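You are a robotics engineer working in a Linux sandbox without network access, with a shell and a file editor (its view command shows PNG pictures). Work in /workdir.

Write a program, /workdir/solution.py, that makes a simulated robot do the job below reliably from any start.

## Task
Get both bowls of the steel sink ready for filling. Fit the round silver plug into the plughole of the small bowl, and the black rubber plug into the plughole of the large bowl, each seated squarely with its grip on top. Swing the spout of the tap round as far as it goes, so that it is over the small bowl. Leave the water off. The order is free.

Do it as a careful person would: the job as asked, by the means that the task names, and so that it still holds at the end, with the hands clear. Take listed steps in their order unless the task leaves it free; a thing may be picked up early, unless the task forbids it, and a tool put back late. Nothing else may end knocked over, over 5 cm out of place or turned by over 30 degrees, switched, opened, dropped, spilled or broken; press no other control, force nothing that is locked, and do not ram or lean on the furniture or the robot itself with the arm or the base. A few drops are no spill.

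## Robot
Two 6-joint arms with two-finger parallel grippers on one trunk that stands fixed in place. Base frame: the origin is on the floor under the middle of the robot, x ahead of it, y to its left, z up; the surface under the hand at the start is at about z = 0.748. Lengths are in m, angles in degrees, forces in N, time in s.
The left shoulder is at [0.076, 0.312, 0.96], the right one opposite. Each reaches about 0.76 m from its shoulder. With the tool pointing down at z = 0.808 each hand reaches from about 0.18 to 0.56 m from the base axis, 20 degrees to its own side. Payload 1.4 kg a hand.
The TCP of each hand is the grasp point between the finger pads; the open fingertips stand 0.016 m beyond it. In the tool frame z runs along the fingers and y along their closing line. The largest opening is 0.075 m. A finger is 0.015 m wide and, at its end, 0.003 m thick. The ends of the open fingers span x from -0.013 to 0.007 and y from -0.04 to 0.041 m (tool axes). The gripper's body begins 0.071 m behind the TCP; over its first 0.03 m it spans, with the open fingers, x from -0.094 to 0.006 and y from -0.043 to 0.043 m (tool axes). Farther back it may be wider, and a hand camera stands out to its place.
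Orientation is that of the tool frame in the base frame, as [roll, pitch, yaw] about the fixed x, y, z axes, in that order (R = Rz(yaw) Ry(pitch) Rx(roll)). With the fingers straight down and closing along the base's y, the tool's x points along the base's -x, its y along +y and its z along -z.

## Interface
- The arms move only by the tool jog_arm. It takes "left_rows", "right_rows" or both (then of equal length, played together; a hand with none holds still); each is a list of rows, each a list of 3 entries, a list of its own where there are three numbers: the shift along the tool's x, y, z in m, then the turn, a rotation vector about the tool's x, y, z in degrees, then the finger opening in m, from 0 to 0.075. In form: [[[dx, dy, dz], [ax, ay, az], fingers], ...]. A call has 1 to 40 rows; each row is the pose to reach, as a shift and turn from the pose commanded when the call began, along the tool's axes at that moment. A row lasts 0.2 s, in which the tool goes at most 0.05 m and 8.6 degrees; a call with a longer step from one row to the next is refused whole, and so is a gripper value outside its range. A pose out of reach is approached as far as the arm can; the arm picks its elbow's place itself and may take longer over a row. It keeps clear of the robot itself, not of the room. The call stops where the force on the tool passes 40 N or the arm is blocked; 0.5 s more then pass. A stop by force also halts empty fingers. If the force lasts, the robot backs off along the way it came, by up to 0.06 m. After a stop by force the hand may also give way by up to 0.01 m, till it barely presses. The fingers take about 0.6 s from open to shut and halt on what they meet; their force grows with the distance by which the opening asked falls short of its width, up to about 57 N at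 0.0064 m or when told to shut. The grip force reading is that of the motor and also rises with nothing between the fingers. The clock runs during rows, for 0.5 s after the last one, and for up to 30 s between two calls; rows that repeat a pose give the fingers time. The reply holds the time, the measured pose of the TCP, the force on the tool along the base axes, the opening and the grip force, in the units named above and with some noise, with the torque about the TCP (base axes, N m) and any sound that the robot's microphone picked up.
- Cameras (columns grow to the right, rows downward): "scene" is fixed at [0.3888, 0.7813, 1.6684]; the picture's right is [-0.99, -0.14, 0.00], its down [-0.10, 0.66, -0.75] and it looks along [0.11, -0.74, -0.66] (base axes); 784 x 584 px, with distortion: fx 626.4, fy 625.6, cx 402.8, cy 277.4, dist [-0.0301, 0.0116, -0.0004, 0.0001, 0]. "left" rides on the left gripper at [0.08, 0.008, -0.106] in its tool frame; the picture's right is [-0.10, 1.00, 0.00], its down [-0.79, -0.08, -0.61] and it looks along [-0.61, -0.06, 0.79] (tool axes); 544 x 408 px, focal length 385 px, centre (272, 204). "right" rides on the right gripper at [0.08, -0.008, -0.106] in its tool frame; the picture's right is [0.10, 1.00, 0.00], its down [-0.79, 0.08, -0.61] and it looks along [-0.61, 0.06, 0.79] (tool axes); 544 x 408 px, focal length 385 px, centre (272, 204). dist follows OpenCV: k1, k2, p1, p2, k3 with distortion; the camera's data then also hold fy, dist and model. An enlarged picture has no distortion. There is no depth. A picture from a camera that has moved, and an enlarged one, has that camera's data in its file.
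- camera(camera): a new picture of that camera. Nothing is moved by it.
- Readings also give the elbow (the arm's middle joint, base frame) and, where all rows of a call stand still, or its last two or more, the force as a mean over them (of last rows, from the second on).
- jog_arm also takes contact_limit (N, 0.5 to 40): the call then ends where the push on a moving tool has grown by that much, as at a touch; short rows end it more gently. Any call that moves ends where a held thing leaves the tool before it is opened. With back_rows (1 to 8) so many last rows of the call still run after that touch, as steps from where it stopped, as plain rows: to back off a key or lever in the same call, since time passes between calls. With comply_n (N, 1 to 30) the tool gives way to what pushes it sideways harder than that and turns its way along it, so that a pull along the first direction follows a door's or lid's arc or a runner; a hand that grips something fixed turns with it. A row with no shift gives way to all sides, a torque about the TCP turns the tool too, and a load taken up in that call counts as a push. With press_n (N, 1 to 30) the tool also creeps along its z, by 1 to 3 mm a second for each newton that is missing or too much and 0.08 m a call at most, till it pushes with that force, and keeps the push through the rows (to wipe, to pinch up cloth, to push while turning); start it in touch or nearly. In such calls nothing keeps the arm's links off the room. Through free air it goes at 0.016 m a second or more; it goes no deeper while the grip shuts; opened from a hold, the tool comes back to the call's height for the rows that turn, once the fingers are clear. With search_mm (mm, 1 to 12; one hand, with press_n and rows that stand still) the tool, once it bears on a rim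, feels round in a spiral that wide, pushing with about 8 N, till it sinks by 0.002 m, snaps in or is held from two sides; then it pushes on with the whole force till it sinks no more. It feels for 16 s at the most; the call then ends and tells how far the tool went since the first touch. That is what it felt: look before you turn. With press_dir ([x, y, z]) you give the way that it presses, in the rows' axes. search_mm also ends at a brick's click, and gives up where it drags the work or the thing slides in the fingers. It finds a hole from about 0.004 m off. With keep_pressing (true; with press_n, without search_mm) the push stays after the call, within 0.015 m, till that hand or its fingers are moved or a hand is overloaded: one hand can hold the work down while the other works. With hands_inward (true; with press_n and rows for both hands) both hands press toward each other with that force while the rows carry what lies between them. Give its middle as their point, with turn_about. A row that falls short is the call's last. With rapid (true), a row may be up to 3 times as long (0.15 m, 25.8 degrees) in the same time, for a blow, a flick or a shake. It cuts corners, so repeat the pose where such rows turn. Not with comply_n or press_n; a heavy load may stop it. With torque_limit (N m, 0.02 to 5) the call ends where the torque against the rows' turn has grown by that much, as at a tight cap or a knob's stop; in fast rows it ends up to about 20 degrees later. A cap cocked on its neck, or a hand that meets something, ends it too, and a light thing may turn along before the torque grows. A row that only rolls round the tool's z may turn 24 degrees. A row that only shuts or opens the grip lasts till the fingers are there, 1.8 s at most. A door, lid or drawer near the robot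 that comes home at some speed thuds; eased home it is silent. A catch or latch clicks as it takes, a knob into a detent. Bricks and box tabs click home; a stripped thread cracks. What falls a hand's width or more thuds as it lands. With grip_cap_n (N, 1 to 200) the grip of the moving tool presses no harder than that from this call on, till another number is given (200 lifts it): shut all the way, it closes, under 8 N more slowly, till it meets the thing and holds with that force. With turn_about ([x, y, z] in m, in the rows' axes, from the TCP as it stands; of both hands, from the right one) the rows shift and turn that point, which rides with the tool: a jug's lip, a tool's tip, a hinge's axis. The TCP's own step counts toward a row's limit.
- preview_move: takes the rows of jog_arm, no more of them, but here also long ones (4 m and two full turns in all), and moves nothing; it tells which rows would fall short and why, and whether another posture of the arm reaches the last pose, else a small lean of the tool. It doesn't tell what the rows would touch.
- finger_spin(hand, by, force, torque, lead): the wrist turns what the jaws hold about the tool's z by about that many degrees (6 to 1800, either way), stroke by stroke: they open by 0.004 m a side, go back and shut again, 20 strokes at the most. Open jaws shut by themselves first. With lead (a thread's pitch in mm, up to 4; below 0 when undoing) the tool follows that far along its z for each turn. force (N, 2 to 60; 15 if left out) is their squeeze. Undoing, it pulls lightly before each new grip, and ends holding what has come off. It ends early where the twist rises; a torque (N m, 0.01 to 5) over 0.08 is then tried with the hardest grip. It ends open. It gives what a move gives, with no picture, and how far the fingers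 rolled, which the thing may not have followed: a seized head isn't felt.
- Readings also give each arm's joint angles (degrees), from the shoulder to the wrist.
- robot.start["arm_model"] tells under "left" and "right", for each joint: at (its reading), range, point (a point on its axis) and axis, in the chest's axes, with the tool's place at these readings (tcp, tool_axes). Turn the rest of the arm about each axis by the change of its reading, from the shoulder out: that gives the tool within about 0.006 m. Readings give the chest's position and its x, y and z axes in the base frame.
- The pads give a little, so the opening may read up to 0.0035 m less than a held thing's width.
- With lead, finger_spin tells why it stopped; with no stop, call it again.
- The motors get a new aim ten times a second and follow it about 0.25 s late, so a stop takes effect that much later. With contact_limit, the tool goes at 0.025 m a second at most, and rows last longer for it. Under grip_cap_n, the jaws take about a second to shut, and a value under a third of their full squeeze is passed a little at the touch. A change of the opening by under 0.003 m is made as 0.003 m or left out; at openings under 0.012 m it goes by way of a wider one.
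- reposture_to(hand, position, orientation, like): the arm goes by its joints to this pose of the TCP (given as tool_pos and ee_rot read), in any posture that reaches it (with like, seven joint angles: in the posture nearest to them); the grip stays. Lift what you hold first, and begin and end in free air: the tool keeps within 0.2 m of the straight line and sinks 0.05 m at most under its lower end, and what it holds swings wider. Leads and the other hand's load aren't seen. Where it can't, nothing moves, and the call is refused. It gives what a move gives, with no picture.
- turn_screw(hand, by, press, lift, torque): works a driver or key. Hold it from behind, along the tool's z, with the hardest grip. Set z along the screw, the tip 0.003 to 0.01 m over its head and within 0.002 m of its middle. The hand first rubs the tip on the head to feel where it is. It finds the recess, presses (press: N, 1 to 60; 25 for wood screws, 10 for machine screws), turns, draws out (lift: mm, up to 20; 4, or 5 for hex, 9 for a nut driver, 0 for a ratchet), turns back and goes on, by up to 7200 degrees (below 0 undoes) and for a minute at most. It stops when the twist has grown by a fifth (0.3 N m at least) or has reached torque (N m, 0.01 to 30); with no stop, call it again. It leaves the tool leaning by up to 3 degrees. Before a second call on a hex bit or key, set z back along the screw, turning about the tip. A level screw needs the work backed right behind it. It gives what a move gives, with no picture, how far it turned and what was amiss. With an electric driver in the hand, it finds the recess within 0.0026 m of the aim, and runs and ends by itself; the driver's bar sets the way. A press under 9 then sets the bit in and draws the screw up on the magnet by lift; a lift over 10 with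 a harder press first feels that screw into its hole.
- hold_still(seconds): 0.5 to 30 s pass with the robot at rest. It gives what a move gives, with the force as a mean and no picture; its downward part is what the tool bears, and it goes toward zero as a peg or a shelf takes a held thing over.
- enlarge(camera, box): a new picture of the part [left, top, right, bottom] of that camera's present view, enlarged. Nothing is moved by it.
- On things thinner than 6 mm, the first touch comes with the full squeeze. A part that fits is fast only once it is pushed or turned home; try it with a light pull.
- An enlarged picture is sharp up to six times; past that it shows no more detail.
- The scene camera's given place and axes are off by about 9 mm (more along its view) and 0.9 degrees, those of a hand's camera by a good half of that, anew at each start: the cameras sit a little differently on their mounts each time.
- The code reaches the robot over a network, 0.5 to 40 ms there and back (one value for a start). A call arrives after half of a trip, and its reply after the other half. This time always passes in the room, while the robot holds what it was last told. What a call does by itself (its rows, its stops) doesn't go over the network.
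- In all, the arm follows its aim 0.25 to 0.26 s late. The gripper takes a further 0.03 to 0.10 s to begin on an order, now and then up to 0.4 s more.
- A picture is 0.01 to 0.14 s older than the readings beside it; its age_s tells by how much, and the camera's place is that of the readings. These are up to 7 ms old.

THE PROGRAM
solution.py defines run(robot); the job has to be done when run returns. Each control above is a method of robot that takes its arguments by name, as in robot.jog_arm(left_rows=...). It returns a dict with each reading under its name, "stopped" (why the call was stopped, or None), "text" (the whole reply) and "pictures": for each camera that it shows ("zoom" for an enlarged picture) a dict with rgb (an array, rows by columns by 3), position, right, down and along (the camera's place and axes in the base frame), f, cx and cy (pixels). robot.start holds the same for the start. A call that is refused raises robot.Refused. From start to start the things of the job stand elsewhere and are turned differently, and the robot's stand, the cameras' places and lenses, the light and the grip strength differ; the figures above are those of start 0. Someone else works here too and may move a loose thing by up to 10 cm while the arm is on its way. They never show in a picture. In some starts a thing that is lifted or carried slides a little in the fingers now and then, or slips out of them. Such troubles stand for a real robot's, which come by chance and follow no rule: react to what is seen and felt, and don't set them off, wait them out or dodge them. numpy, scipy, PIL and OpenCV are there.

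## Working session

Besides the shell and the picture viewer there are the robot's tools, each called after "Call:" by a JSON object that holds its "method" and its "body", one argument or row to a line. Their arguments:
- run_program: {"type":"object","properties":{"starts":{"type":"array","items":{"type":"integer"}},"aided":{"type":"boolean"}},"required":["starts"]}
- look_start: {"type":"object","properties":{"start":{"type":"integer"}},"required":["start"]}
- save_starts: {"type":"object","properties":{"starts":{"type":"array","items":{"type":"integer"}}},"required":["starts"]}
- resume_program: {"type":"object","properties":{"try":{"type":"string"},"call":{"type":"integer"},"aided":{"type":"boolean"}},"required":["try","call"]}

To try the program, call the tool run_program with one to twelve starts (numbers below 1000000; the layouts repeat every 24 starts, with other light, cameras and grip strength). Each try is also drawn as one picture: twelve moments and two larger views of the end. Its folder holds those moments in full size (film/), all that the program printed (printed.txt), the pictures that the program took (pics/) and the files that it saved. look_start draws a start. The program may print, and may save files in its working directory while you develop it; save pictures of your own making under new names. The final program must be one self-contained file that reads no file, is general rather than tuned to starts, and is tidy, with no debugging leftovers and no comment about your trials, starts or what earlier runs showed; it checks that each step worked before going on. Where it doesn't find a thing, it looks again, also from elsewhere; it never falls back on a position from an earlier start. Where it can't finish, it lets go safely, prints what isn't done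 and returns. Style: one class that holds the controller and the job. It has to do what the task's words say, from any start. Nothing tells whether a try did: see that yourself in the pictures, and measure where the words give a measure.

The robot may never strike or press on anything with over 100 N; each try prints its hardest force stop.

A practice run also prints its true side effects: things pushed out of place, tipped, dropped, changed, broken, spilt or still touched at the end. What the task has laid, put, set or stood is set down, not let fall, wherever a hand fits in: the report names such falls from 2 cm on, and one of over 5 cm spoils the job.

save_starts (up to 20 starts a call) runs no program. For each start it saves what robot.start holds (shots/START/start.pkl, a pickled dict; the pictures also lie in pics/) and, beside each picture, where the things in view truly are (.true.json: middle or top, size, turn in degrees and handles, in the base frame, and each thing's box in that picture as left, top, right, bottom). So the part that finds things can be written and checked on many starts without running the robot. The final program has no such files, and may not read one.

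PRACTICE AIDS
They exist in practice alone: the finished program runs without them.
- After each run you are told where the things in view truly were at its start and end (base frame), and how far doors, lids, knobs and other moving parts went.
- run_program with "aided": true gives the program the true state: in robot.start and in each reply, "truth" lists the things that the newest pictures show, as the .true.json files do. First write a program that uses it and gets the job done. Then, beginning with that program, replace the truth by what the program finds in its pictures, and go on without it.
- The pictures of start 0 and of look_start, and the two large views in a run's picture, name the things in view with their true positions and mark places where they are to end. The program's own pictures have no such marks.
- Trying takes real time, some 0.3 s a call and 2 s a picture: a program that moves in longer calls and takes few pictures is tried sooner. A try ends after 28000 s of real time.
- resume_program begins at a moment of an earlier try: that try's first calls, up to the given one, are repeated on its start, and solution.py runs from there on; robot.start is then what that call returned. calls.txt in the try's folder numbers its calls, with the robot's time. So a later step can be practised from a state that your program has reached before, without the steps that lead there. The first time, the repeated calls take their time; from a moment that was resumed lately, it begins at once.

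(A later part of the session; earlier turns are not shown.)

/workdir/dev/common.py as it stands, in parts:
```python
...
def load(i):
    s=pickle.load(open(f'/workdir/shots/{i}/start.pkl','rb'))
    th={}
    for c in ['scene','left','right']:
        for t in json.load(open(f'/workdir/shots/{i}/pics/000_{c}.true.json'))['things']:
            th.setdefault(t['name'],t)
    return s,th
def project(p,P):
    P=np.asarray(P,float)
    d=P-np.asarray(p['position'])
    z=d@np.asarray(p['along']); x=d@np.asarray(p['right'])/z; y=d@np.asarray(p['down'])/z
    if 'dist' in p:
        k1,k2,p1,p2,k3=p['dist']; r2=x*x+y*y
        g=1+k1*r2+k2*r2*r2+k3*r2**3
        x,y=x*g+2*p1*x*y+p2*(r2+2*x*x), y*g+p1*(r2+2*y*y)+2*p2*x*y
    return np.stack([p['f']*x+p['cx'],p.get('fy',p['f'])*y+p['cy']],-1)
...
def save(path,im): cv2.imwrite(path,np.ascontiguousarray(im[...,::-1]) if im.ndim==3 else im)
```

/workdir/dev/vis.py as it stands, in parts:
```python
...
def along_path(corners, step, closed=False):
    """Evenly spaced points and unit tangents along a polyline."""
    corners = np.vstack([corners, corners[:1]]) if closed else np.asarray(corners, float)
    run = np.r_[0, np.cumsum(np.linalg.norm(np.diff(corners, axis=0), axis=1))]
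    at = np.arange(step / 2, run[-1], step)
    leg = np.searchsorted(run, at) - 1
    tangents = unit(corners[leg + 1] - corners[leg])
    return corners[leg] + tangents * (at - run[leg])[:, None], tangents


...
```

View /tmp/t.png

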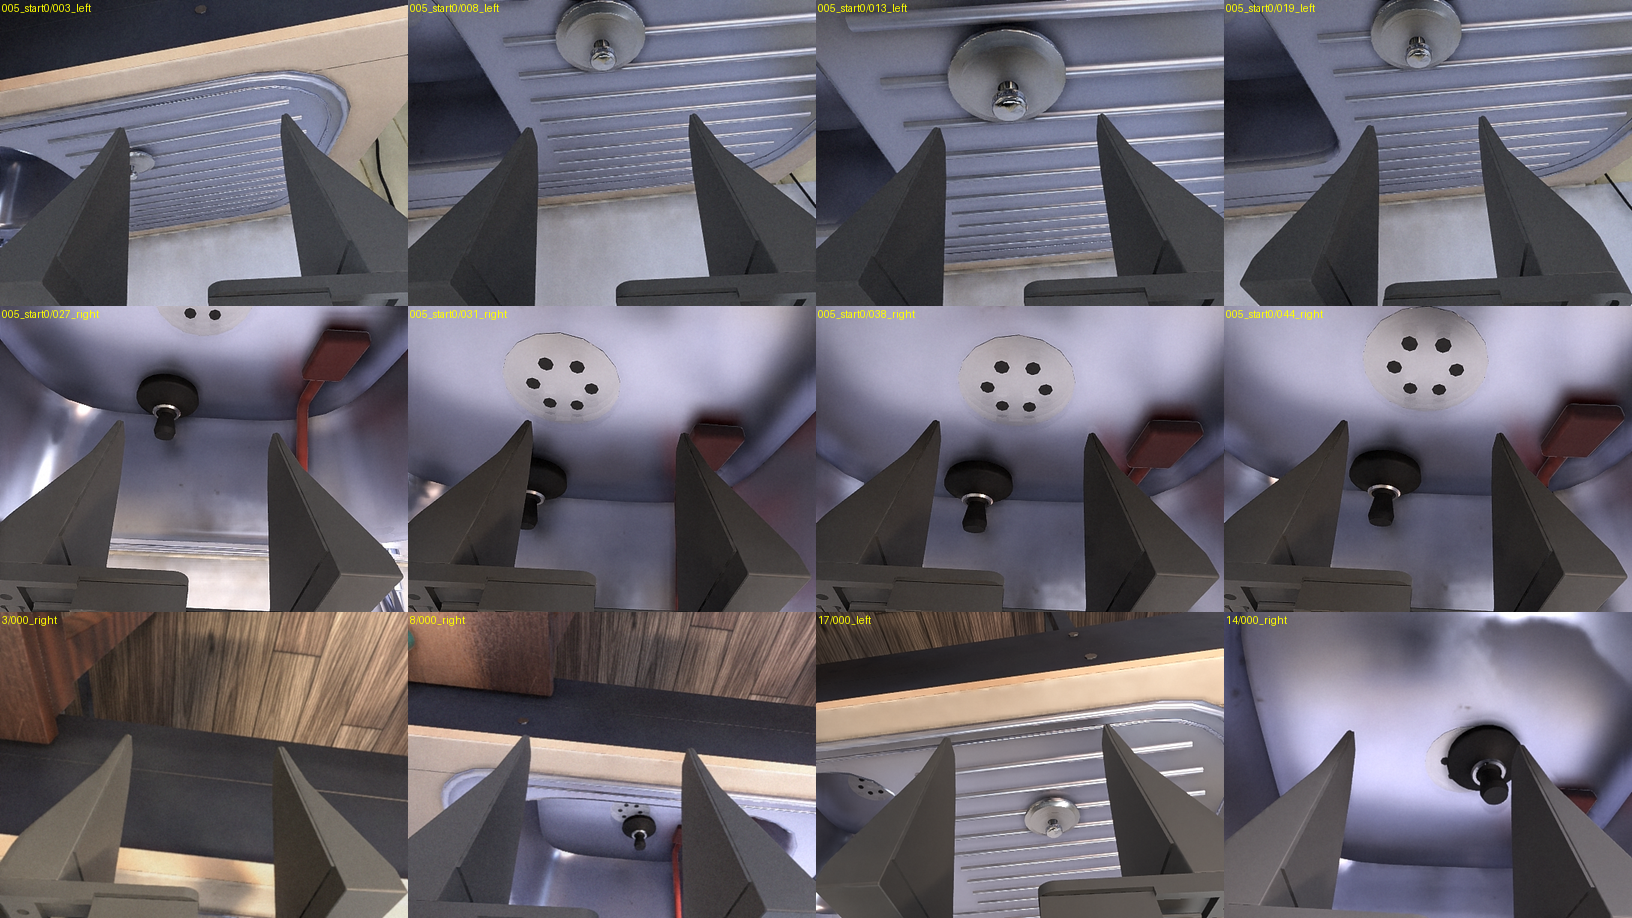

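```bash
mkdir -p /workdir/dev/src; cd /workdir/dev/src; cat > a_head.py <<'E'
"""Fits both plugs into their plugholes and swings the tap's spout over the small bowl.

The job is planned in the sink's frame: base axes, with the origin at the large bowl's plughole.
A pose is [x, y, z, heading, lean, bank] in metres and degrees; lean tips the fingers forward
from straight down. Things are found by laying the outlines of their shapes on the pictures.
"""
from types import SimpleNamespace

import cv2
import numpy as np
from scipy.optimize import least_squares
from scipy.spatial.transform import Rotation

UP = np.array([0.0, 0.0, 1.0])

# The sink. A bowl is (middle, half size at the rim, corner radius); its plughole is in the middle.
FLOOR_HEIGHT = 0.748
RIM = 0.155
RIB = 0.003
TAPER = 0.025
LARGE_BOWL = (np.array([0.0, 0.0, 0.0]), np.array([0.19, 0.206]), 0.09)
SMALL_BOWL = (np.array([-0.03, 0.405, 0.0]), np.array([0.16, 0.147]), 0.07)
SINK_SPAN = (-0.221, 0.289, -0.254, 0.954)
COUNTER_FRONT, BACK_WALL = -0.245, 0.35
BOTTLES_SIDE, BOTTLES_TOP = -0.30, 0.35
DOT_CIRCLE, DOT_RADIUS = 0.02, 0.0045

# Rods are (end, end, radius). The spout's are given from the tap's foot, with the spout along x.
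TAP = np.array([0.207, 0.22, RIM])
FIXED_RODS = [(TAP, TAP + [0, 0, 0.11], 0.027),
              (TAP + [0, 0, 0.115], TAP + [-0.045, -0.089, 0.138], 0.014),
              ([0.04, 0.121, 0.005], [0.08, 0.121, 0.005], 0.022),
              ([0.08, 0.121, 0.015], [0.17, 0.121, 0.135], 0.012)]
SPOUT_RODS = [([0.024, 0, 0.032], [0.19, 0, 0.162], 0.008),
              ([0.19, 0, 0.162], [0.222, 0, 0.163], 0.008),
              ([0.224, 0, 0.148], [0.224, 0, 0.16], 0.01)]
NOZZLE = np.array([0.224, 0.0, 0.153])

# A plug is a stack of turned parts, each (is dark, [(radius, height), ...]).
SILVER_PARTS = [(False, [(0.0334, 0.0), (0.034, 0.004)]),
                (False, [(0.034, 0.0042), (0.005, 0.008)]),
                (False, [(0.006, 0.0085), (0.0045, 0.0174)]),
                (False, [(0.0047, 0.017), (0.0098, 0.0196), (0.009, 0.025), (0.0065, 0.027)])]
BLACK_PARTS = [(True, [(0.0339, 0.0), (0.0352, 0.011), (0.012, 0.022)]),
               (False, [(0.0129, 0.0246), (0.0154, 0.0259), (0.0132, 0.0265)]),
               (True, [(0.0073, 0.026), (0.0117, 0.05), (0.0098, 0.056)])]

# The hand, in tool axes. A finger's y counts outward from its pad; balls are (x, y, z, radius).
FINGER_OUTLINE = np.array([[0.0048, 0.0193, -0.0376], [0.0049, 0.0078, -0.0106], [0.0051, 0.0028, 0.0164],
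                           [0.0047, 0.0, 0.0156], [-0.0056, 0.0, 0.0157], [-0.0188, 0.0001, 0.0016],
                           [-0.044, 0.002, -0.0251]])
FINGER_BALLS = np.array([[0.0, 0.002, 0.011, 0.006], [-0.009, 0.004, -0.008, 0.013], [-0.018, 0.008, -0.035, 0.022]])
BODY_BALLS = np.array([[x, y, -0.08, 0.028] for x in (-0.015, -0.073) for y in (-0.025, 0.025)]
                      + [[0.04, 0, -0.122, 0.015], [-0.044, 0, -0.12, 0.035], [-0.044, 0, -0.17, 0.035],
                         [-0.112, 0, -0.185, 0.035], [-0.044, 0, -0.24, 0.04]])
CAMERA_BALL = np.array([0.09, 0.008, -0.118, 0.021])
RACK_ROW = 335
OPEN = 0.06

# The arm. LAG is how far friction keeps each joint behind its command, in degrees.
WRIST = np.array([-0.044, 0.0, -0.1666])
SHOULDER_OUT, UPPER_ARM, FOREARM, WRIST_LINK, ELBOW_ZERO = 0.02, 0.264, 0.2522, 0.074, 13.77
JOINT_RANGE = np.array([[-148, 148], [-88, 118], [2, 175], [-88, 88], [2, 178], [-118, 118]])
LAG = np.array([0.15, 0.85, 0.4, 0.3, 0.25, 0.15])

# Planning. Tightness is 0 with ROOM to spare and 1 at a touch or at the end of the arm's reach.
ROOM = 0.035
TOO_TIGHT = 0.8
POSE_SCALE = np.array([1, 1, 1, 0.003, 0.003, 0.003])


def turn(rotvec):
    return cv2.Rodrigues(np.asarray(rotvec, float))[0]


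def unit(v):
    return v / np.maximum(np.linalg.norm(v, axis=-1, keepdims=True), 1e-12)


def angle_between(a, b):
    return np.arccos(np.clip((unit(a) * unit(b)).sum(-1), -1, 1))


def tilt_to(axis):
    """The shortest rotation that takes the vertical to an axis."""
    return turn(unit(np.cross(UP, axis)) * angle_between(UP, axis))


def lattice(*axes):
    return np.stack(np.meshgrid(*axes, indexing="ij"), -1).reshape(-1, len(axes))


def about(reach, step):
    return np.arange(-reach, reach + step / 2, step)


def ring(radius, z, count=40):
    a = np.arange(count) * 2 * np.pi / count
    return np.column_stack([radius * np.cos(a), radius * np.sin(a), np.full(count, z)])


def rounded_box(x0, x1, y0, y1, radius):
    """The corners of a rounded rectangle at the height of the rim."""
    middles = [(x1 - radius, y1 - radius), (x0 + radius, y1 - radius),
               (x0 + radius, y0 + radius), (x1 - radius, y0 + radius)]
    return np.vstack([np.roll(ring(radius, RIM, 32), -8 * i, 0)[:9] + [x, y, 0] for i, (x, y) in enumerate(middles)])


def along_path(corners, step, closed=False):
    """Evenly spaced points and unit tangents along a polyline."""
    corners = np.vstack([corners, corners[:1]]) if closed else np.asarray(corners, float)
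    run = np.r_[0, np.cumsum(np.linalg.norm(np.diff(corners, axis=0), axis=1))]
    at = np.arange(step / 2, run[-1], step)
    leg = np.searchsorted(run, at) - 1
    tangents = unit(corners[leg + 1] - corners[leg])
    return corners[leg] + tangents * (at - run[leg])[:, None], tangents


def joined(pieces):
    return tuple(np.concatenate(column) for column in zip(*pieces))


def minimise(cost, mean, spread, rounds=14, count=160):
    """Cross-entropy search; cost takes a stack of candidates. Gives the best one and its cost."""
    random, best = np.random.default_rng(0), mean
    for _ in range(rounds):
        tries = np.concatenate([[best, mean], mean + spread * random.standard_normal((count,) + mean.shape)])
        costs = cost(tries)
        elite = tries[np.argsort(costs)[:count // 8]]
        best, spread, mean = elite[0], 0.3 * spread + 0.7 * np.sqrt(((elite - mean) ** 2).mean(0)), elite.mean(0)
    return best, costs.min()


def inside_bowl(points, bowl):
    """Level distance from a bowl's wall, positive inside."""
    middle, half, corner = bowl
    over = np.abs(points[..., :2] - middle[:2]) - (half - corner)
    outside = np.hypot(*np.moveaxis(np.maximum(over, 0), -1, 0)) + np.minimum(over.max(-1), 0)
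    return corner - outside - TAPER * np.clip(1 - points[..., 2] / RIM, 0, 1)


def wall_distance(points):
    """Distance from the counter, the bowls' walls and what stands around the sink."""
    x, y, z = np.moveaxis(points, -1, 0)
    gap = np.maximum(np.maximum(inside_bowl(points, LARGE_BOWL), inside_bowl(points, SMALL_BOWL)), COUNTER_FRONT - x)
    counter = np.where(z > RIM, np.hypot(np.maximum(gap, 0), z - RIM), np.maximum(gap, z - RIM))
    return np.minimum(np.minimum(counter, BACK_WALL - x), np.maximum(y - BOTTLES_SIDE, z - BOTTLES_TOP))


def rod_distance(points, rods):
    flat, nearest = points.reshape(-1, 3), np.inf
    for a, b, radius in rods:
        rel, way = flat - a, np.subtract(b, a)
        rel -= np.clip(rel @ way / (way @ way), 0, 1)[:, None] * way
        nearest = np.minimum(nearest, np.sqrt(np.einsum("ij,ij->i", rel, rel)) - radius)
    return nearest.reshape(points.shape[:-1])


def on_spout(points, heading):
    return np.asarray(points) @ turn(np.radians(heading) * UP).T + TAP


def standing_places(step):
    """Every place on the sink where a plug can stand."""
    x0, x1, y0, y1 = SINK_SPAN
    places = lattice(np.arange(x0, x1, step), np.arange(y0, y1, step), [0.0])
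    gap = np.maximum(inside_bowl(places, LARGE_BOWL), inside_bowl(places, SMALL_BOWL))
    return np.vstack([places[gap > 0.02], places[gap < -TAPER] + (RIM + RIB) * UP])


def orientation(poses):
    angles = np.reshape(poses, (-1, 6))[:, [3, 5, 4]] * [1, 1, -1] + [0, 0, 180]
    return Rotation.from_euler("ZXY", angles, degrees=True).as_matrix().reshape(np.shape(poses)[:-1] + (3, 3))


def pose_of(position, axes):
    heading, bank, pitch = Rotation.from_matrix(axes).as_euler("ZXY", degrees=True)
    return np.r_[position, heading, -pitch % 360 - 180, bank]


def raised(poses, height):
    return poses + np.array([0, 0, height, 0, 0, 0])


def between(corners, step):
    """Poses along straight legs through the given ones, without the first."""
    counts = np.ceil(np.linalg.norm(np.diff(corners, axis=0) * POSE_SCALE, axis=1) / step + 1e-9).astype(int)
    return np.vstack([np.linspace(a, b, n + 1)[1:] for a, b, n in zip(corners, corners[1:], counts)])


def solve_arm(position, axes):
    """Joint angles, stretch, elbow and wrist for tool poses, all measured from the arm's first joint."""
    hub, z = position + axes @ WRIST, axes[..., 2]
    out = unit(hub * [1, 1, 0])
    pitch = np.arctan2((z * out).sum(-1), z[..., 2])[..., None] % (2 * np.pi)
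    wrist = hub - WRIST_LINK * (np.sin(pitch) * out + np.cos(pitch) * UP)
    level = np.cos(pitch) * out - np.sin(pitch) * UP
    r, h = (wrist * out).sum(-1) - SHOULDER_OUT, wrist[..., 2]
    stretch = np.hypot(r, h)
    upper = np.arctan2(r, h) - np.arccos(np.clip(
        (stretch ** 2 + UPPER_ARM ** 2 - FOREARM ** 2) / (2 * stretch * UPPER_ARM), -1, 1))
    elbow_r, elbow_h = UPPER_ARM * np.sin(upper), UPPER_ARM * np.cos(upper)
    lower = np.arctan2(r - elbow_r, h - elbow_h) + np.radians(ELBOW_ZERO)
    swing = np.arccos(np.clip(-(z * np.cross(UP, out)).sum(-1), -1, 1))
    roll = np.arctan2((axes[..., 0] * np.cross(z, level)).sum(-1), (axes[..., 0] * level).sum(-1))
    joints = [np.arctan2(out[..., 1], out[..., 0]), upper, lower - upper, pitch[..., 0] - lower, swing, roll]
    elbow = (SHOULDER_OUT + elbow_r)[..., None] * out + elbow_h[..., None] * UP
    return np.degrees(np.stack(joints, -1)), stretch, elbow, wrist


def place_tool(joints):
    """The tool's position and axes for joint angles; the inverse of solve_arm."""
    base, upper, elbow, wrist, swing, roll = np.radians(joints)
    angles = np.array([upper, upper + elbow - np.radians(ELBOW_ZERO), upper + elbow + wrist])
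    links = np.array([UPPER_ARM, FOREARM, WRIST_LINK])
    hub = turn(base * UP) @ [SHOULDER_OUT + links @ np.sin(angles), 0, links @ np.cos(angles)]
    axes = turn(base * UP) @ Rotation.from_euler("YXZ", [angles[2], np.pi / 2 - swing, roll]).as_matrix()
    return hub - axes @ WRIST, axes


def make_view(picture):
    """A picture with its camera model; the columns of axes are right, down and along."""
    u, _, vt = np.linalg.svd(np.column_stack([picture["right"], picture["down"], picture["along"]]))
    rgb = np.asarray(picture["rgb"])
    return SimpleNamespace(
        origin=np.array(picture["position"], float), axes=u @ vt,
        focal=np.array([picture["f"], picture.get("fy", picture["f"])]),
        centre=np.array([picture["cx"], picture["cy"]]) - 0.5, bend=picture.get("dist", (0, 0))[:2],
        log=np.log(rgb.astype(np.float32) + 10), free=np.ones(rgb.shape[:2], np.uint8), slopes={})


def project(view, points):
    local = (points - view.origin) @ view.axes
    xy = local[..., :2] / np.maximum(local[..., 2:], 1e-3)
    r2 = np.minimum(xy[..., :1] ** 2 + xy[..., 1:] ** 2, 1)
    return xy * (1 + view.bend[0] * r2 + view.bend[1] * r2 * r2) * view.focal + view.centre


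def pixels_per_mm(view, point):
    return 0.001 * view.focal[0] / np.linalg.norm(point - view.origin)


def sample(image, uv):
    """An image's values at pixel positions of any shape; zero outside it."""
    flat = np.clip(uv.reshape(-1, 2), -9, 9999).astype(np.float32)
    values = cv2.remap(image, np.resize(flat, (len(flat) // 1024 + 1, 1024, 2)), None, cv2.INTER_LINEAR)
    return values.reshape((-1,) + image.shape[2:])[:len(flat)].reshape(uv.shape[:-1] + image.shape[2:])


def slopes(view, blur):
    """Two images: the brightness gradient with a usable flag, and the colour structure tensor."""
    blur = round(float(np.clip(blur, 0.8, 5)), 1)
    if blur not in view.slopes:
        smooth = cv2.GaussianBlur(view.log, (0, 0), blur)
        smooth += 0.5 * (smooth - smooth.mean(2, keepdims=True))
        gx, gy = (cv2.Sobel(smooth, cv2.CV_32F, a, 1 - a, scale=blur / 8) for a in (1, 0))
        usable = cv2.erode(view.free, np.ones((int(2 * blur) * 2 + 1,) * 2, np.uint8), borderValue=0)
        layers = [a.mean(2) * usable for a in (gx, gy, np.ones_like(gx), gx * gx - gy * gy, 2 * gx * gy, gx * gx + gy * gy)]
        view.slopes[blur] = np.dstack(layers[:3]), np.dstack(layers[3:])
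    return view.slopes[blur]


def edge_normals(view, points, tangents):
    uv = project(view, points)
    way = unit(project(view, points + 1e-4 * tangents) - uv)
    return uv, np.stack([way[..., 1], -way[..., 0]], -1)


def edge_match(view, blur, uv, normals, dark):
    """For each outline point: how well an edge runs through it (-1 to 1), its strength, and if it is in sight."""
    (gx, gy, seen), (plus, cross, energy) = (np.moveaxis(sample(image, uv), -1, 0) for image in slopes(view, blur))
    nx, ny, level = normals[..., 0], normals[..., 1], energy + 0.012 ** 2
    aligned = (plus * (nx * nx - ny * ny) + cross * 2 * nx * ny) / level
    outward = (gx * nx + gy * ny) / np.sqrt(level)
    return np.where(dark, outward * outward * outward, aligned), energy, seen


def outline_scores(view, blur, outline, shifts):
    """How well an outline lies on the picture's edges at each shift; a mostly hidden one scores low."""
    points, tangents, dark = outline
    scores = []
    for batch in np.array_split(shifts, len(shifts) // 1000 + 1):
        match, _, seen = edge_match(view, blur, *edge_normals(view, batch[:, None] + points, tangents), dark)
        scores.append(match.sum(1) / np.maximum(seen.sum(1), 0.5 * len(points)))
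    return np.concatenate(scores)


def fit_outline(view, outline, move, spread, reaches):
    """Pulls a model's outline onto the picture's edges; gives the parameters and the score.

    outline(x) gives the model's points, tangents and dark-inside flags, move(x, points) places them,
    spread holds the prior deviations of x about zero, and reaches the search widths in pixels."""
    def placed(x):
        points, tangents, dark = outline(x)
        return points, (move(x, points), move(x, points + tangents) - move(x, points), dark)

    x = np.zeros(len(spread))
    for reach in reaches:
        points, (at, tangents, dark) = placed(x)
        uv, normals = edge_normals(view, at, tangents)
        steps = np.linspace(-2.5, 2.5, 21) * max(reach, 1)
        match, energy, seen = edge_match(view, 0.8 if reach < 2.5 else 1.5,
                                         uv[:, None] + steps[:, None] * normals[:, None], normals[:, None], dark[:, None])
        strength = energy ** 0.2 * np.maximum(match, 0)
        before, middle, after = strength[:, :-2], strength[:, 1:-1], strength[:, 2:]
        peaks = middle * (middle >= before) * (middle > after)
        best = np.arange(len(uv)), (peaks * np.exp(-0.5 * (steps[1:-1] / reach) ** 2)).argmax(1)
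        vertex = 0.5 * (after - before)[best] / ((2 * middle - before - after)[best] + 1e-9)
        target = steps[1:-1][best[1]] + (steps[1] - steps[0]) * np.clip(vertex, -0.5, 0.5)
        trust = (peaks[best] > 0) * match[:, 1:-1][best] ** 2 * (seen.min(1) > 0.99)
        jacobian = np.stack([((project(view, move(x + 1e-5 * e, points)) - uv) * normals).sum(1) / 1e-5
                             for e in np.eye(len(x))], 1)
        step = np.zeros_like(x)
        for _ in range(4):
            weight = trust / (1 + ((target - jacobian @ step) / (0.7 * reach)) ** 2) / (2 * reach) ** 2
            step = np.linalg.solve(jacobian.T @ (jacobian * weight[:, None]) + np.diag(spread ** -2.0),
                                   jacobian.T @ (weight * target) - x / spread ** 2)
        x = x + step
    return x, outline_scores(view, 1.0, placed(x)[1], np.zeros((1, 3)))[0]


def align_camera(view, edges, shifts, spread):
    """The camera's origin and axes in the frame of a model with known edges, and the score of the fit."""
    outline = edges + (np.zeros(len(edges[0]), bool),)
    shift = shifts[outline_scores(view, 2.0, outline, shifts).argmax()]
    x, score = fit_outline(view, lambda x: outline,
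                           lambda x, p: (p + shift - view.origin) @ turn(x[3:]).T + view.origin + x[:3],
                           np.repeat(spread, 3), [4, 4, 3, 3, 2, 2, 1.5, 1.5, 1, 1])
    return view.origin - shift - x[:3] @ turn(x[3:]), turn(x[3:]).T @ view.axes, score


def silhouette(view, parts, place, step):
    """The visible outline of convex parts, each (is dark, points), of which later ones hide earlier ones."""
    hulls = []
    for _, cloud in parts:
        uv = project(view, place(cloud)).astype(np.float32)
        order = cv2.convexHull(uv, returnPoints=False)[:, 0]
        hulls.append((cloud[order], uv[order]))
    pieces = []
    for i, (dark, _) in enumerate(parts):
        points, tangents = along_path(hulls[i][0], step, closed=True)
        uv, keep = project(view, place(points)), np.ones(len(points), bool)
        for _, other in hulls[i + 1:] + (hulls[:i] if dark else []):
            side, rel = np.roll(other, -1, 0) - other, uv[:, None] - other
            keep &= (side[:, 0] * rel[..., 1] - side[:, 1] * rel[..., 0]).min(1) < 0
        pieces.append((points[keep], tangents[keep], np.full(keep.sum(), dark)))
    return joined(pieces)


def sink_edges():
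    pieces = [along_path(rounded_box(x - a, x + a, y - b, y + b, corner), 0.012, True)
              for (x, y, _), (a, b), corner in (LARGE_BOWL, SMALL_BOWL)]
    pieces.append(along_path(rounded_box(*SINK_SPAN, 0.1), 0.02, True))
    pieces += [along_path([[x, 0.58, RIM], [x, 0.88, RIM]], 0.04) for x in 0.209 - 0.038 * np.arange(11)]
    for middle, _, _ in (LARGE_BOWL, SMALL_BOWL):
        pieces += [along_path(ring(DOT_RADIUS, 0) + middle + dot, 0.005, True) for dot in ring(DOT_CIRCLE, 0, 12)[1::2]]
    return joined(pieces)


def both_fingers(rows, opening):
    """Rows that start with x, y, z on a finger, for the two fingers at an opening."""
    side = np.arange(rows.shape[1]) == 1
    return [np.where(side, sign * (rows + opening / 2), rows) for sign in (1, -1)]


def find_plug(view, parts, places, axis=UP):
    """Looks for a plug with its foot near any of the places; gives its foot, its axis and the score."""
    tilt = tilt_to(axis)
    tiles = np.unique(np.floor((places - places.min(0)) / 0.09), axis=0, return_inverse=True)[1].ravel()
    peaks = []
    for tile in range(tiles.max() + 1):
        feet = places[tiles == tile]
        points, tangents, dark = silhouette(view, parts, lambda p: p @ tilt.T + feet.mean(0), 0.005)
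        scores = outline_scores(view, 1.5 * pixels_per_mm(view, feet.mean(0)),
                                (points @ tilt.T, tangents @ tilt.T, dark), feet)
        peaks.append((scores.max(), feet[scores.argmax()]))
    fits = []
    for _, foot in sorted(peaks, key=lambda peak: -peak[0])[:3]:
        def move(x, points):
            return points @ (turn(tilt @ [x[3], x[4], 0]) @ tilt).T + foot + x[:3]

        reaches = np.array([3, 2.5, 2.5, 2, 2, 1.5, 1.5, 1, 1, 0.7, 0.7, 0.5]) * pixels_per_mm(view, foot)
        x, score = fit_outline(view, lambda x: silhouette(view, parts, lambda p: move(x, p), 0.0015), move,
                               np.array([0.015, 0.015, 0.015, 0.1, 0.1]), np.maximum(reaches, 0.7))
        fits.append((foot + x[:3], move(x, UP) - foot - x[:3], score))
    return max(fits, key=lambda fit: fit[2])


def find_plughole(view, expected):
    """The place and axes of the plughole's ring of dark dots, or None if too few of them show."""
    size = 1000 * DOT_RADIUS * pixels_per_mm(view, expected)
    kernel = cv2.getStructuringElement(cv2.MORPH_ELLIPSE, (int(2 * size) * 2 + 1,) * 2)
    dark = cv2.morphologyEx(cv2.GaussianBlur(view.log.mean(2), (0, 0), 1), cv2.MORPH_BLACKHAT, kernel) > 0.4
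    _, labels, stats, middles = cv2.connectedComponentsWithStats(dark.astype(np.uint8))
    usable = cv2.erode(view.free, np.ones((3, 3), np.uint8), borderValue=0)
    area = stats[:, 4] / (np.pi * size ** 2)
    whole = np.bincount(labels[usable == 0], minlength=len(area)) == 0
    blobs = middles[whole & (area > 0.3) & (area < 1.6) & (stats[:, 2:4].max(1) < 3.2 * size)]
    rays = np.column_stack([(blobs - view.centre) / view.focal, np.ones(len(blobs))]) @ view.axes.T
    spots = view.origin + rays * (expected[2] - view.origin[2]) / np.minimum(rays[:, 2:], -0.01)
    dots = ring(DOT_CIRCLE, 0, 12)[1::2]
    guesses = (spots[:, None] - dots).reshape(-1, 3)
    guesses = guesses[np.linalg.norm(guesses - expected, axis=1) < 0.1]
    if not len(guesses):
        return None
    misses = np.linalg.norm(guesses[:, None, None] + dots[:, None] - spots, axis=-1)
    best = np.minimum(misses.min(2), 0.009).sum(1).argmin()
    shown = misses[best].min(1) < 0.009
    if shown.sum() < 5:
        return None
    seen = blobs[misses[best].argmin(1)[shown]]
    fit = least_squares(lambda x: np.r_[(project(view, dots[shown] @ turn(x[3:]).T + x[:3]) - seen).ravel(), x[3:]],
                        np.r_[guesses[best], 0, 0, 0])
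    return (fit.x[:3], turn(fit.x[3:])) if np.abs(fit.fun).max() < 0.8 else None


def find_spout(view, headings):
    """The one of the headings at which the spout's outline fits best, and the score."""
    ball = np.vstack([ring(np.cos(a), np.sin(a), 16) for a in np.radians(about(80, 20))])
    parts = [(False, np.vstack([radius * ball + a, radius * ball + b])) for a, b, radius in SPOUT_RODS]
    scores = []
    for heading in headings:
        points, tangents, dark = silhouette(view, parts, lambda p: on_spout(p, heading), 0.003)
        outline = on_spout(points, heading), on_spout(tangents, heading) - TAP, dark
        scores.append(outline_scores(view, 1.2, outline, lattice(*[about(0.003, 0.003)] * 3)).max())
    return headings[np.argmax(scores)], max(scores)
E
cat > ../t_vis.py <<'E'
import sys,time; sys.path.insert(0,'/workdir/dev/src')
from a_head import *
from common import load, save
mk=lambda P:[(d,np.vstack([ring(r,z) for r,z in p])) for d,p in P]
S,B=mk(SILVER_PARTS),mk(BLACK_PARTS)
pl=standing_places(0.004); print(len(pl))
for i in range(24):
    s,th=load(i); o=np.array(th['large bowl plughole']['top']); v=make_view(s['pictures']['scene']); t=time.time()
    org,ax,q=align_camera(v,sink_edges(),lattice(np.arange(.45,.8,.006),np.arange(-.6,.05,.006),[FLOOR_HEIGHT]),[.015,.017])
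    e1=v.origin-org-o
    c=np.array([0,.3,RIM]); e2=v.origin+v.axes@ax.T@(c-org)-c-o
    v.origin,v.axes=org,ax; t1=time.time()
    out=[]
    for parts,name in[(S,'plug'),(B,'large bowl plug')]:
        f,a,sc=find_plug(v,parts,pl); tr=np.r_[th[name]['centre'][:2],th[name]['foot_top_z'][0]]-o
        f2,a2,sc2=find_plug(v,parts,pl[np.linalg.norm(pl-tr,axis=1)>.08])
        out+=[((f-tr)*1000).round(0),round(sc,2),round(sc2,2)]
    t2=time.time()
    h,hs=find_spout(v,np.arange(110,260,1.)); H=np.arange(110,260,1.); h2,hs2=find_spout(v,H[abs(H-204)>8])
    print(i,(e1*1000).round(0),(e2*1000).round(0),round(q,2),*out,h,round(hs,2),round(hs2,2),np.round([t1-t,t2-t1,time.time()-t2],1))
E
cd ..; python t_vis.py
```

```text
32321
0 [ -8.  -6. -11.] [-18.   0. -20.] 0.77 [ 4.  0. -3.] 0.84 0.68 [ 0. -6. -6.] 0.82 0.31 205.0 0.75 0.58 [0.8 1.8 0.4]
1 [-9.  1.  3.] [-4.  2.  3.] 0.8 [ 3. -1. -6.] 0.86 0.71 [ 0. -7. -7.] 0.87 0.38 205.0 0.75 0.56 [0.7 1.7 0.4]
2 [-2.  9.  2.] [-6. 20. -7.] 0.6 [ -21. -671. -153.] 0.71 0.71 [ 5. -7. -8.] 0.86 0.34 203.0 0.69 0.58 [0.6 1.6 0.4]
3 [15. -4.  4.] [ 5.  0. 10.] 0.85 [ 206. -722. -127.] 0.93 0.93 [-0. -5. 10.] 0.88 0.33 203.0 0.7 0.54 [0.6 1.7 0.4]
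4 [21. -2.  3.] [ 22. -12.  -6.] 0.8 [ 150. -739. -124.] 0.9 0.9 [ 1. -3.  7.] 0.92 0.35 205.0 0.68 0.38 [0.7 1.6 0.4]
5 [17. -1.  9.] [12. -7.  5.] 0.79 [-2. -2. -2.] 0.61 0.53 [-3. -3. 14.] 0.54 0.39 206.0 0.69 0.27 [0.7 1.7 0.4]
6 [-7. -4.  3.] [-1. -1.  5.] 0.67 [  83. -604. -152.] 0.71 0.71 [  6. -12. -12.] 0.84 0.31 203.0 0.74 0.56 [0.7 1.8 0.4]
7 [  8. -19. -16.] [ -3. -27. -10.] 0.79 [-4.  0. -1.] 0.83 0.62 [  3. -10. -10.] 0.87 0.44 203.0 0.73 0.43 [0.7 1.8 0.4]
8 [-23. -14.  -2.] [-24.  -8.  -7.] 0.76 [ 2. 10. 11.] 0.84 0.66 [ -1. -11. -10.] 0.69 0.39 205.0 0.72 0.5 [0.7 1.7 0.4]
9 [-13.   1.  -6.] [ -4.  13. -12.] 0.81 [2. 2. 6.] 0.87 0.8 [  5. -16. -21.] 0.89 0.42 206.0 0.74 0.49 [0.7 1.7 0.4]
10 [18. 11. 10.] [11. 13.  6.] 0.78 [-4. -4. -5.] 0.77 0.65 [ 4. -7. -8.] 0.8 0.28 202.0 0.72 0.49 [0.7 1.9 0.4]
11 [  1.  -1. -11.] [-15.   1. -12.] 0.86 [-3. -1.  3.] 0.78 0.77 [-3.  8.  3.] 0.71 0.44 206.0 0.72 0.47 [0.7 1.7 0.4]
12 [  9.  -6. -14.] [ -3. -19.  -5.] 0.75 [-4. -1. -1.] 0.77 0.69 [ 3. -5. -6.] 0.76 0.35 204.0 0.72 0.64 [0.7 1.7 0.4]
13 [19.  0.  5.] [9. 0. 7.] 0.85 [ 119. -680. -119.] 0.87 0.87 [-0. -1.  8.] 0.87 0.38 204.0 0.62 0.45 [0.7 1.7 0.4]
14 [14. 11.  0.] [12.  2.  4.] 0.62 [ 135. -767. -142.] 0.81 0.81 [ 7. -9. -6.] 0.86 0.38 204.0 0.68 0.67 [0.7 1.7 0.4]
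15 [14.  1.  9.] [ 8. -2. 11.] 0.81 [-2.  3.  8.] 0.89 0.73 [ 1. -0. -2.] 0.85 0.36 204.0 0.73 0.4 [0.7 1.8 0.4]
16 [-4. -3. -5.] [ 2. -5. -5.] 0.76 [ 1. -1. -7.] 0.91 0.78 [-0. -6. -6.] 0.89 0.45 204.0 0.74 0.39 [0.7 1.6 0.4]
17 [ 12. -15. -24.] [  5. -17. -24.] 0.86 [ 142. -686. -109.] 0.85 0.85 [ 3. -2. 18.] 0.9 0.36 202.0 0.65 0.45 [0.7 1.6 0.4]
18 [ 12. -11. -15.] [  6. -15. -12.] 0.76 [-4.  2.  6.] 0.71 0.63 [ 2. -6. -9.] 0.68 0.41 204.0 0.75 0.49 [0.7 1.7 0.4]
19 [-12.  12.   9.] [-7. 22.  3.] 0.8 [ 3. -1. -2.] 0.9 0.81 [-0.  1. -2.] 0.92 0.4 205.0 0.73 0.47 [0.7 1.8 0.4]
20 [ -3.   7. -11.] [-12.  -4.  -6.] 0.72 [ 229. -758. -155.] 0.71 0.71 [ 2.  0. -1.] 0.89 0.34 205.0 0.72 0.5 [0.7 1.7 0.4]
21 [-8. -1.  6.] [-10. -12.  14.] 0.62 [  14. -572. -154.] 0.68 0.68 [ 4. -9. -9.] 0.87 0.4 205.0 0.7 0.53 [0.7 1.7 0.4]
22 [  2. -14.  -7.] [  9. -17.   1.] 0.71 [ 163. -803. -156.] 0.67 0.67 [ 3. -6. -4.] 0.81 0.36 203.0 0.69 0.56 [0.6 1.7 0.4]
23 [-3.  6. 10.] [-3.  6. 10.] 0.77 [  44. -677. -119.] 0.77 0.77 [-2. -6.  5.] 0.84 0.33 206.0 0.68 0.5 [0.7 1.6 0.4]
```

```bash
cd /workdir/dev; python - <<'E'
import re
s=open('src/a_head.py').read()
s=s.replace('''def find_plug(view, parts, places, axis=UP):''','''def looks_black(view, feet, tilt):
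    """Whether a plug's disc at each of the feet is much darker than the steel around it."""
    disc, around = (np.median(sample(view.log, project(view, feet[:, None] + ring(r, z, 12) @ tilt.T)).mean(-1), 1)
                    for r, z in ((0.026, 0.008), (0.05, 0.0)))
    return around - disc


def find_plug(view, parts, places, axis=UP):''')
open('src/a_head.py','w').write(s)
E
cat > t_vis2.py <<'E'
import sys,time; sys.path.insert(0,'/workdir/dev/src')
from a_head import *
from common import load, save
import pickle
ball = np.vstack([ring(np.cos(a), np.sin(a), 16) for a in np.radians(about(80, 20))])
parts = [(False, np.vstack([radius * ball + a, radius * ball + b])) for a, b, radius in SPOUT_RODS]
ims=[]
for i in range(24):
    s,th=load(i); o=np.array(th['large bowl plughole']['top']); v=make_view(s['pictures']['scene']); t=time.time()
    v.origin,v.axes,q=align_camera(v,sink_edges(),lattice(np.arange(.45,.8,.006),np.arange(-.6,.05,.006),[FLOOR_HEIGHT]),[.015,.017])
    F=np.array([np.r_[th[name]['centre'][:2],th[name]['foot_top_z'][0]]-o for name in ['plug','large bowl plug']])
    inner=np.median(sample(v.log,project(v,F[:,None]+ring(.026,.008,12))).mean(-1),1)
    H=np.arange(110,260,1.); sc=[]
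    for h in H:
        p,t,d=silhouette(v,parts,lambda p:on_spout(p,h),0.002); row=[]
        for sel in [p[:,0]<.17,p[:,0]>=.17]:
            row.append(outline_scores(v,1.0,(on_spout(p[sel],h),on_spout(t[sel],h)-TAP,d[sel]),lattice(*[about(.006,.003)]*3)))
        sc.append(row)
    sc=np.array(sc); out=[]
    for m in [sc[:,0]*.75+sc[:,1]*.25,sc.mean(1),sc.min(1)]:
        m=m.max(1); out+=[H[m.argmax()],m.max().round(2),H[abs(H-204)>8][m[abs(H-204)>8].argmax()],m[abs(H-204)>8].max().round(2),'|']
    print(i,looks_black(v,F,np.eye(3)).round(2),(np.median(v.log.mean(2))-inner).round(2),*out)
    if i in(0,2,3,5,12,14,13,22):
        p,t,d=silhouette(v,parts,lambda p:on_spout(p,204.1),0.006); uv=project(v,on_spout(p,204.1)); c=project(v,on_spout([.12,0,.1],204)); z=2.2
        M=np.array([[z,0,200-z*c[0]],[0,z,200-z*c[1]]]); im=cv2.warpAffine(s['pictures']['scene']['rgb'],M,(400,400),flags=cv2.INTER_CUBIC)
        for u in uv: cv2.circle(im,tuple((M@np.r_[u,1]).round().astype(int)),1,(0,255,0),-1)
        ims.append(im)
save('/tmp/t.png',np.vstack([np.hstack(ims[:4]),np.hstack(ims[4:])]))
E
python t_vis2.py
```

```text
0 [-0.02  0.95] [0.42 1.71] 205.0 0.8 114.0 0.72 | 205.0 0.7 114.0 0.54 | 200.0 0.55 117.0 0.32 |
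1 [-0.1   1.18] [0.24 1.66] 205.0 0.8 195.0 0.63 | 204.0 0.71 195.0 0.51 | 201.0 0.59 179.0 0.36 |
2 [0.   1.56] [-0.01  1.73] 203.0 0.73 195.0 0.67 | 203.0 0.68 195.0 0.57 | 202.0 0.6 195.0 0.37 |
3 [0.01 0.96] [-0.31  1.42] 205.0 0.78 214.0 0.65 | 205.0 0.7 191.0 0.51 | 208.0 0.55 191.0 0.41 |
4 [0.01 0.82] [-0.18  1.32] 208.0 0.75 213.0 0.68 | 207.0 0.66 213.0 0.56 | 207.0 0.52 213.0 0.33 |
5 [0.02 0.8 ] [-0.15  1.42] 207.0 0.75 213.0 0.47 | 205.0 0.68 195.0 0.39 | 205.0 0.58 195.0 0.26 |
6 [-0.15  1.25] [-0.06  1.71] 139.0 nan 139.0 nan | 139.0 nan 139.0 nan | 139.0 nan 139.0 nan |
7 [-0.3   1.33] [0.02 1.51] 204.0 0.79 195.0 0.59 | 205.0 0.71 195.0 0.47 | 203.0 0.6 193.0 0.28 |
8 [-0.22  1.35] [0.29 1.4 ] 206.0 0.76 213.0 0.67 | 206.0 0.69 213.0 0.52 | 205.0 0.57 213.0 0.29 |
9 [-0.19  1.74] [0.24 1.65] 205.0 0.78 195.0 0.62 | 207.0 0.71 195.0 0.53 | 202.0 0.65 195.0 0.35 |
10 [-0.18  0.97] [0.05 1.53] 113.0 nan 113.0 nan | 113.0 nan 113.0 nan | 113.0 nan 113.0 nan |
11 [-0.25  1.45] [-0.07  1.44] 206.0 0.76 213.0 0.54 | 202.0 0.68 216.0 0.43 | 202.0 0.55 232.0 0.24 |
12 [-0.35  1.53] [0.15 1.73] 203.0 0.77 122.0 0.75 | 203.0 0.69 122.0 0.62 | 202.0 0.55 123.0 0.41 |
13 [0.02 1.07] [-0.23  1.59] 206.0 0.71 213.0 0.49 | 205.0 0.62 213.0 0.4 | 199.0 0.47 216.0 0.33 |
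14 [-0.14  1.51] [-0.08  1.72] 142.0 0.71 142.0 0.71 | 203.0 0.66 142.0 0.55 | 205.0 0.61 244.0 0.32 |
15 [-0.21  1.19] [-0.04  1.18] 201.0 0.78 213.0 0.5 | 201.0 0.71 195.0 0.37 | 201.0 0.58 195.0 0.22 |
16 [-0.1   1.44] [0.12 1.37] 204.0 0.78 195.0 0.55 | 204.0 0.71 195.0 0.4 | 205.0 0.61 213.0 0.23 |
17 [-0.01  0.98] [-0.4   1.44] 204.0 0.77 213.0 0.48 | 204.0 0.68 213.0 0.41 | 200.0 0.57 213.0 0.32 |
18 [-0.39  1.57] [0.02 1.61] 203.0 0.77 195.0 0.63 | 202.0 0.72 195.0 0.52 | 202.0 0.61 194.0 0.37 |
19 [-0.26  1.44] [0.21 1.66] 205.0 0.76 195.0 0.63 | 206.0 0.69 195.0 0.53 | 207.0 0.58 242.0 0.36 |
20 [-0.37  1.04] [-0.07  1.56] 204.0 0.76 195.0 0.63 | 204.0 0.7 233.0 0.49 | 208.0 0.63 232.0 0.45 |
21 [-0.18  1.69] [-0.1   1.72] 205.0 0.73 195.0 0.68 | 205.0 0.68 195.0 0.57 | 207.0 0.64 231.0 0.44 |
22 [-0.28  1.17] [-0.02  1.66] 134.0 nan 134.0 nan | 134.0 nan 134.0 nan | 134.0 nan 134.0 nan |
23 [0.01 0.98] [-0.21  1.61] 207.0 0.75 213.0 0.61 | 207.0 0.64 213.0 0.49 | 200.0 0.44 213.0 0.34 |/workdir/dev/src/a_head.py:284: RuntimeWarning: invalid value encountered in divide
  scores.append(match.sum(1) / np.maximum(seen.sum(1), 0.5 * len(points)))
```

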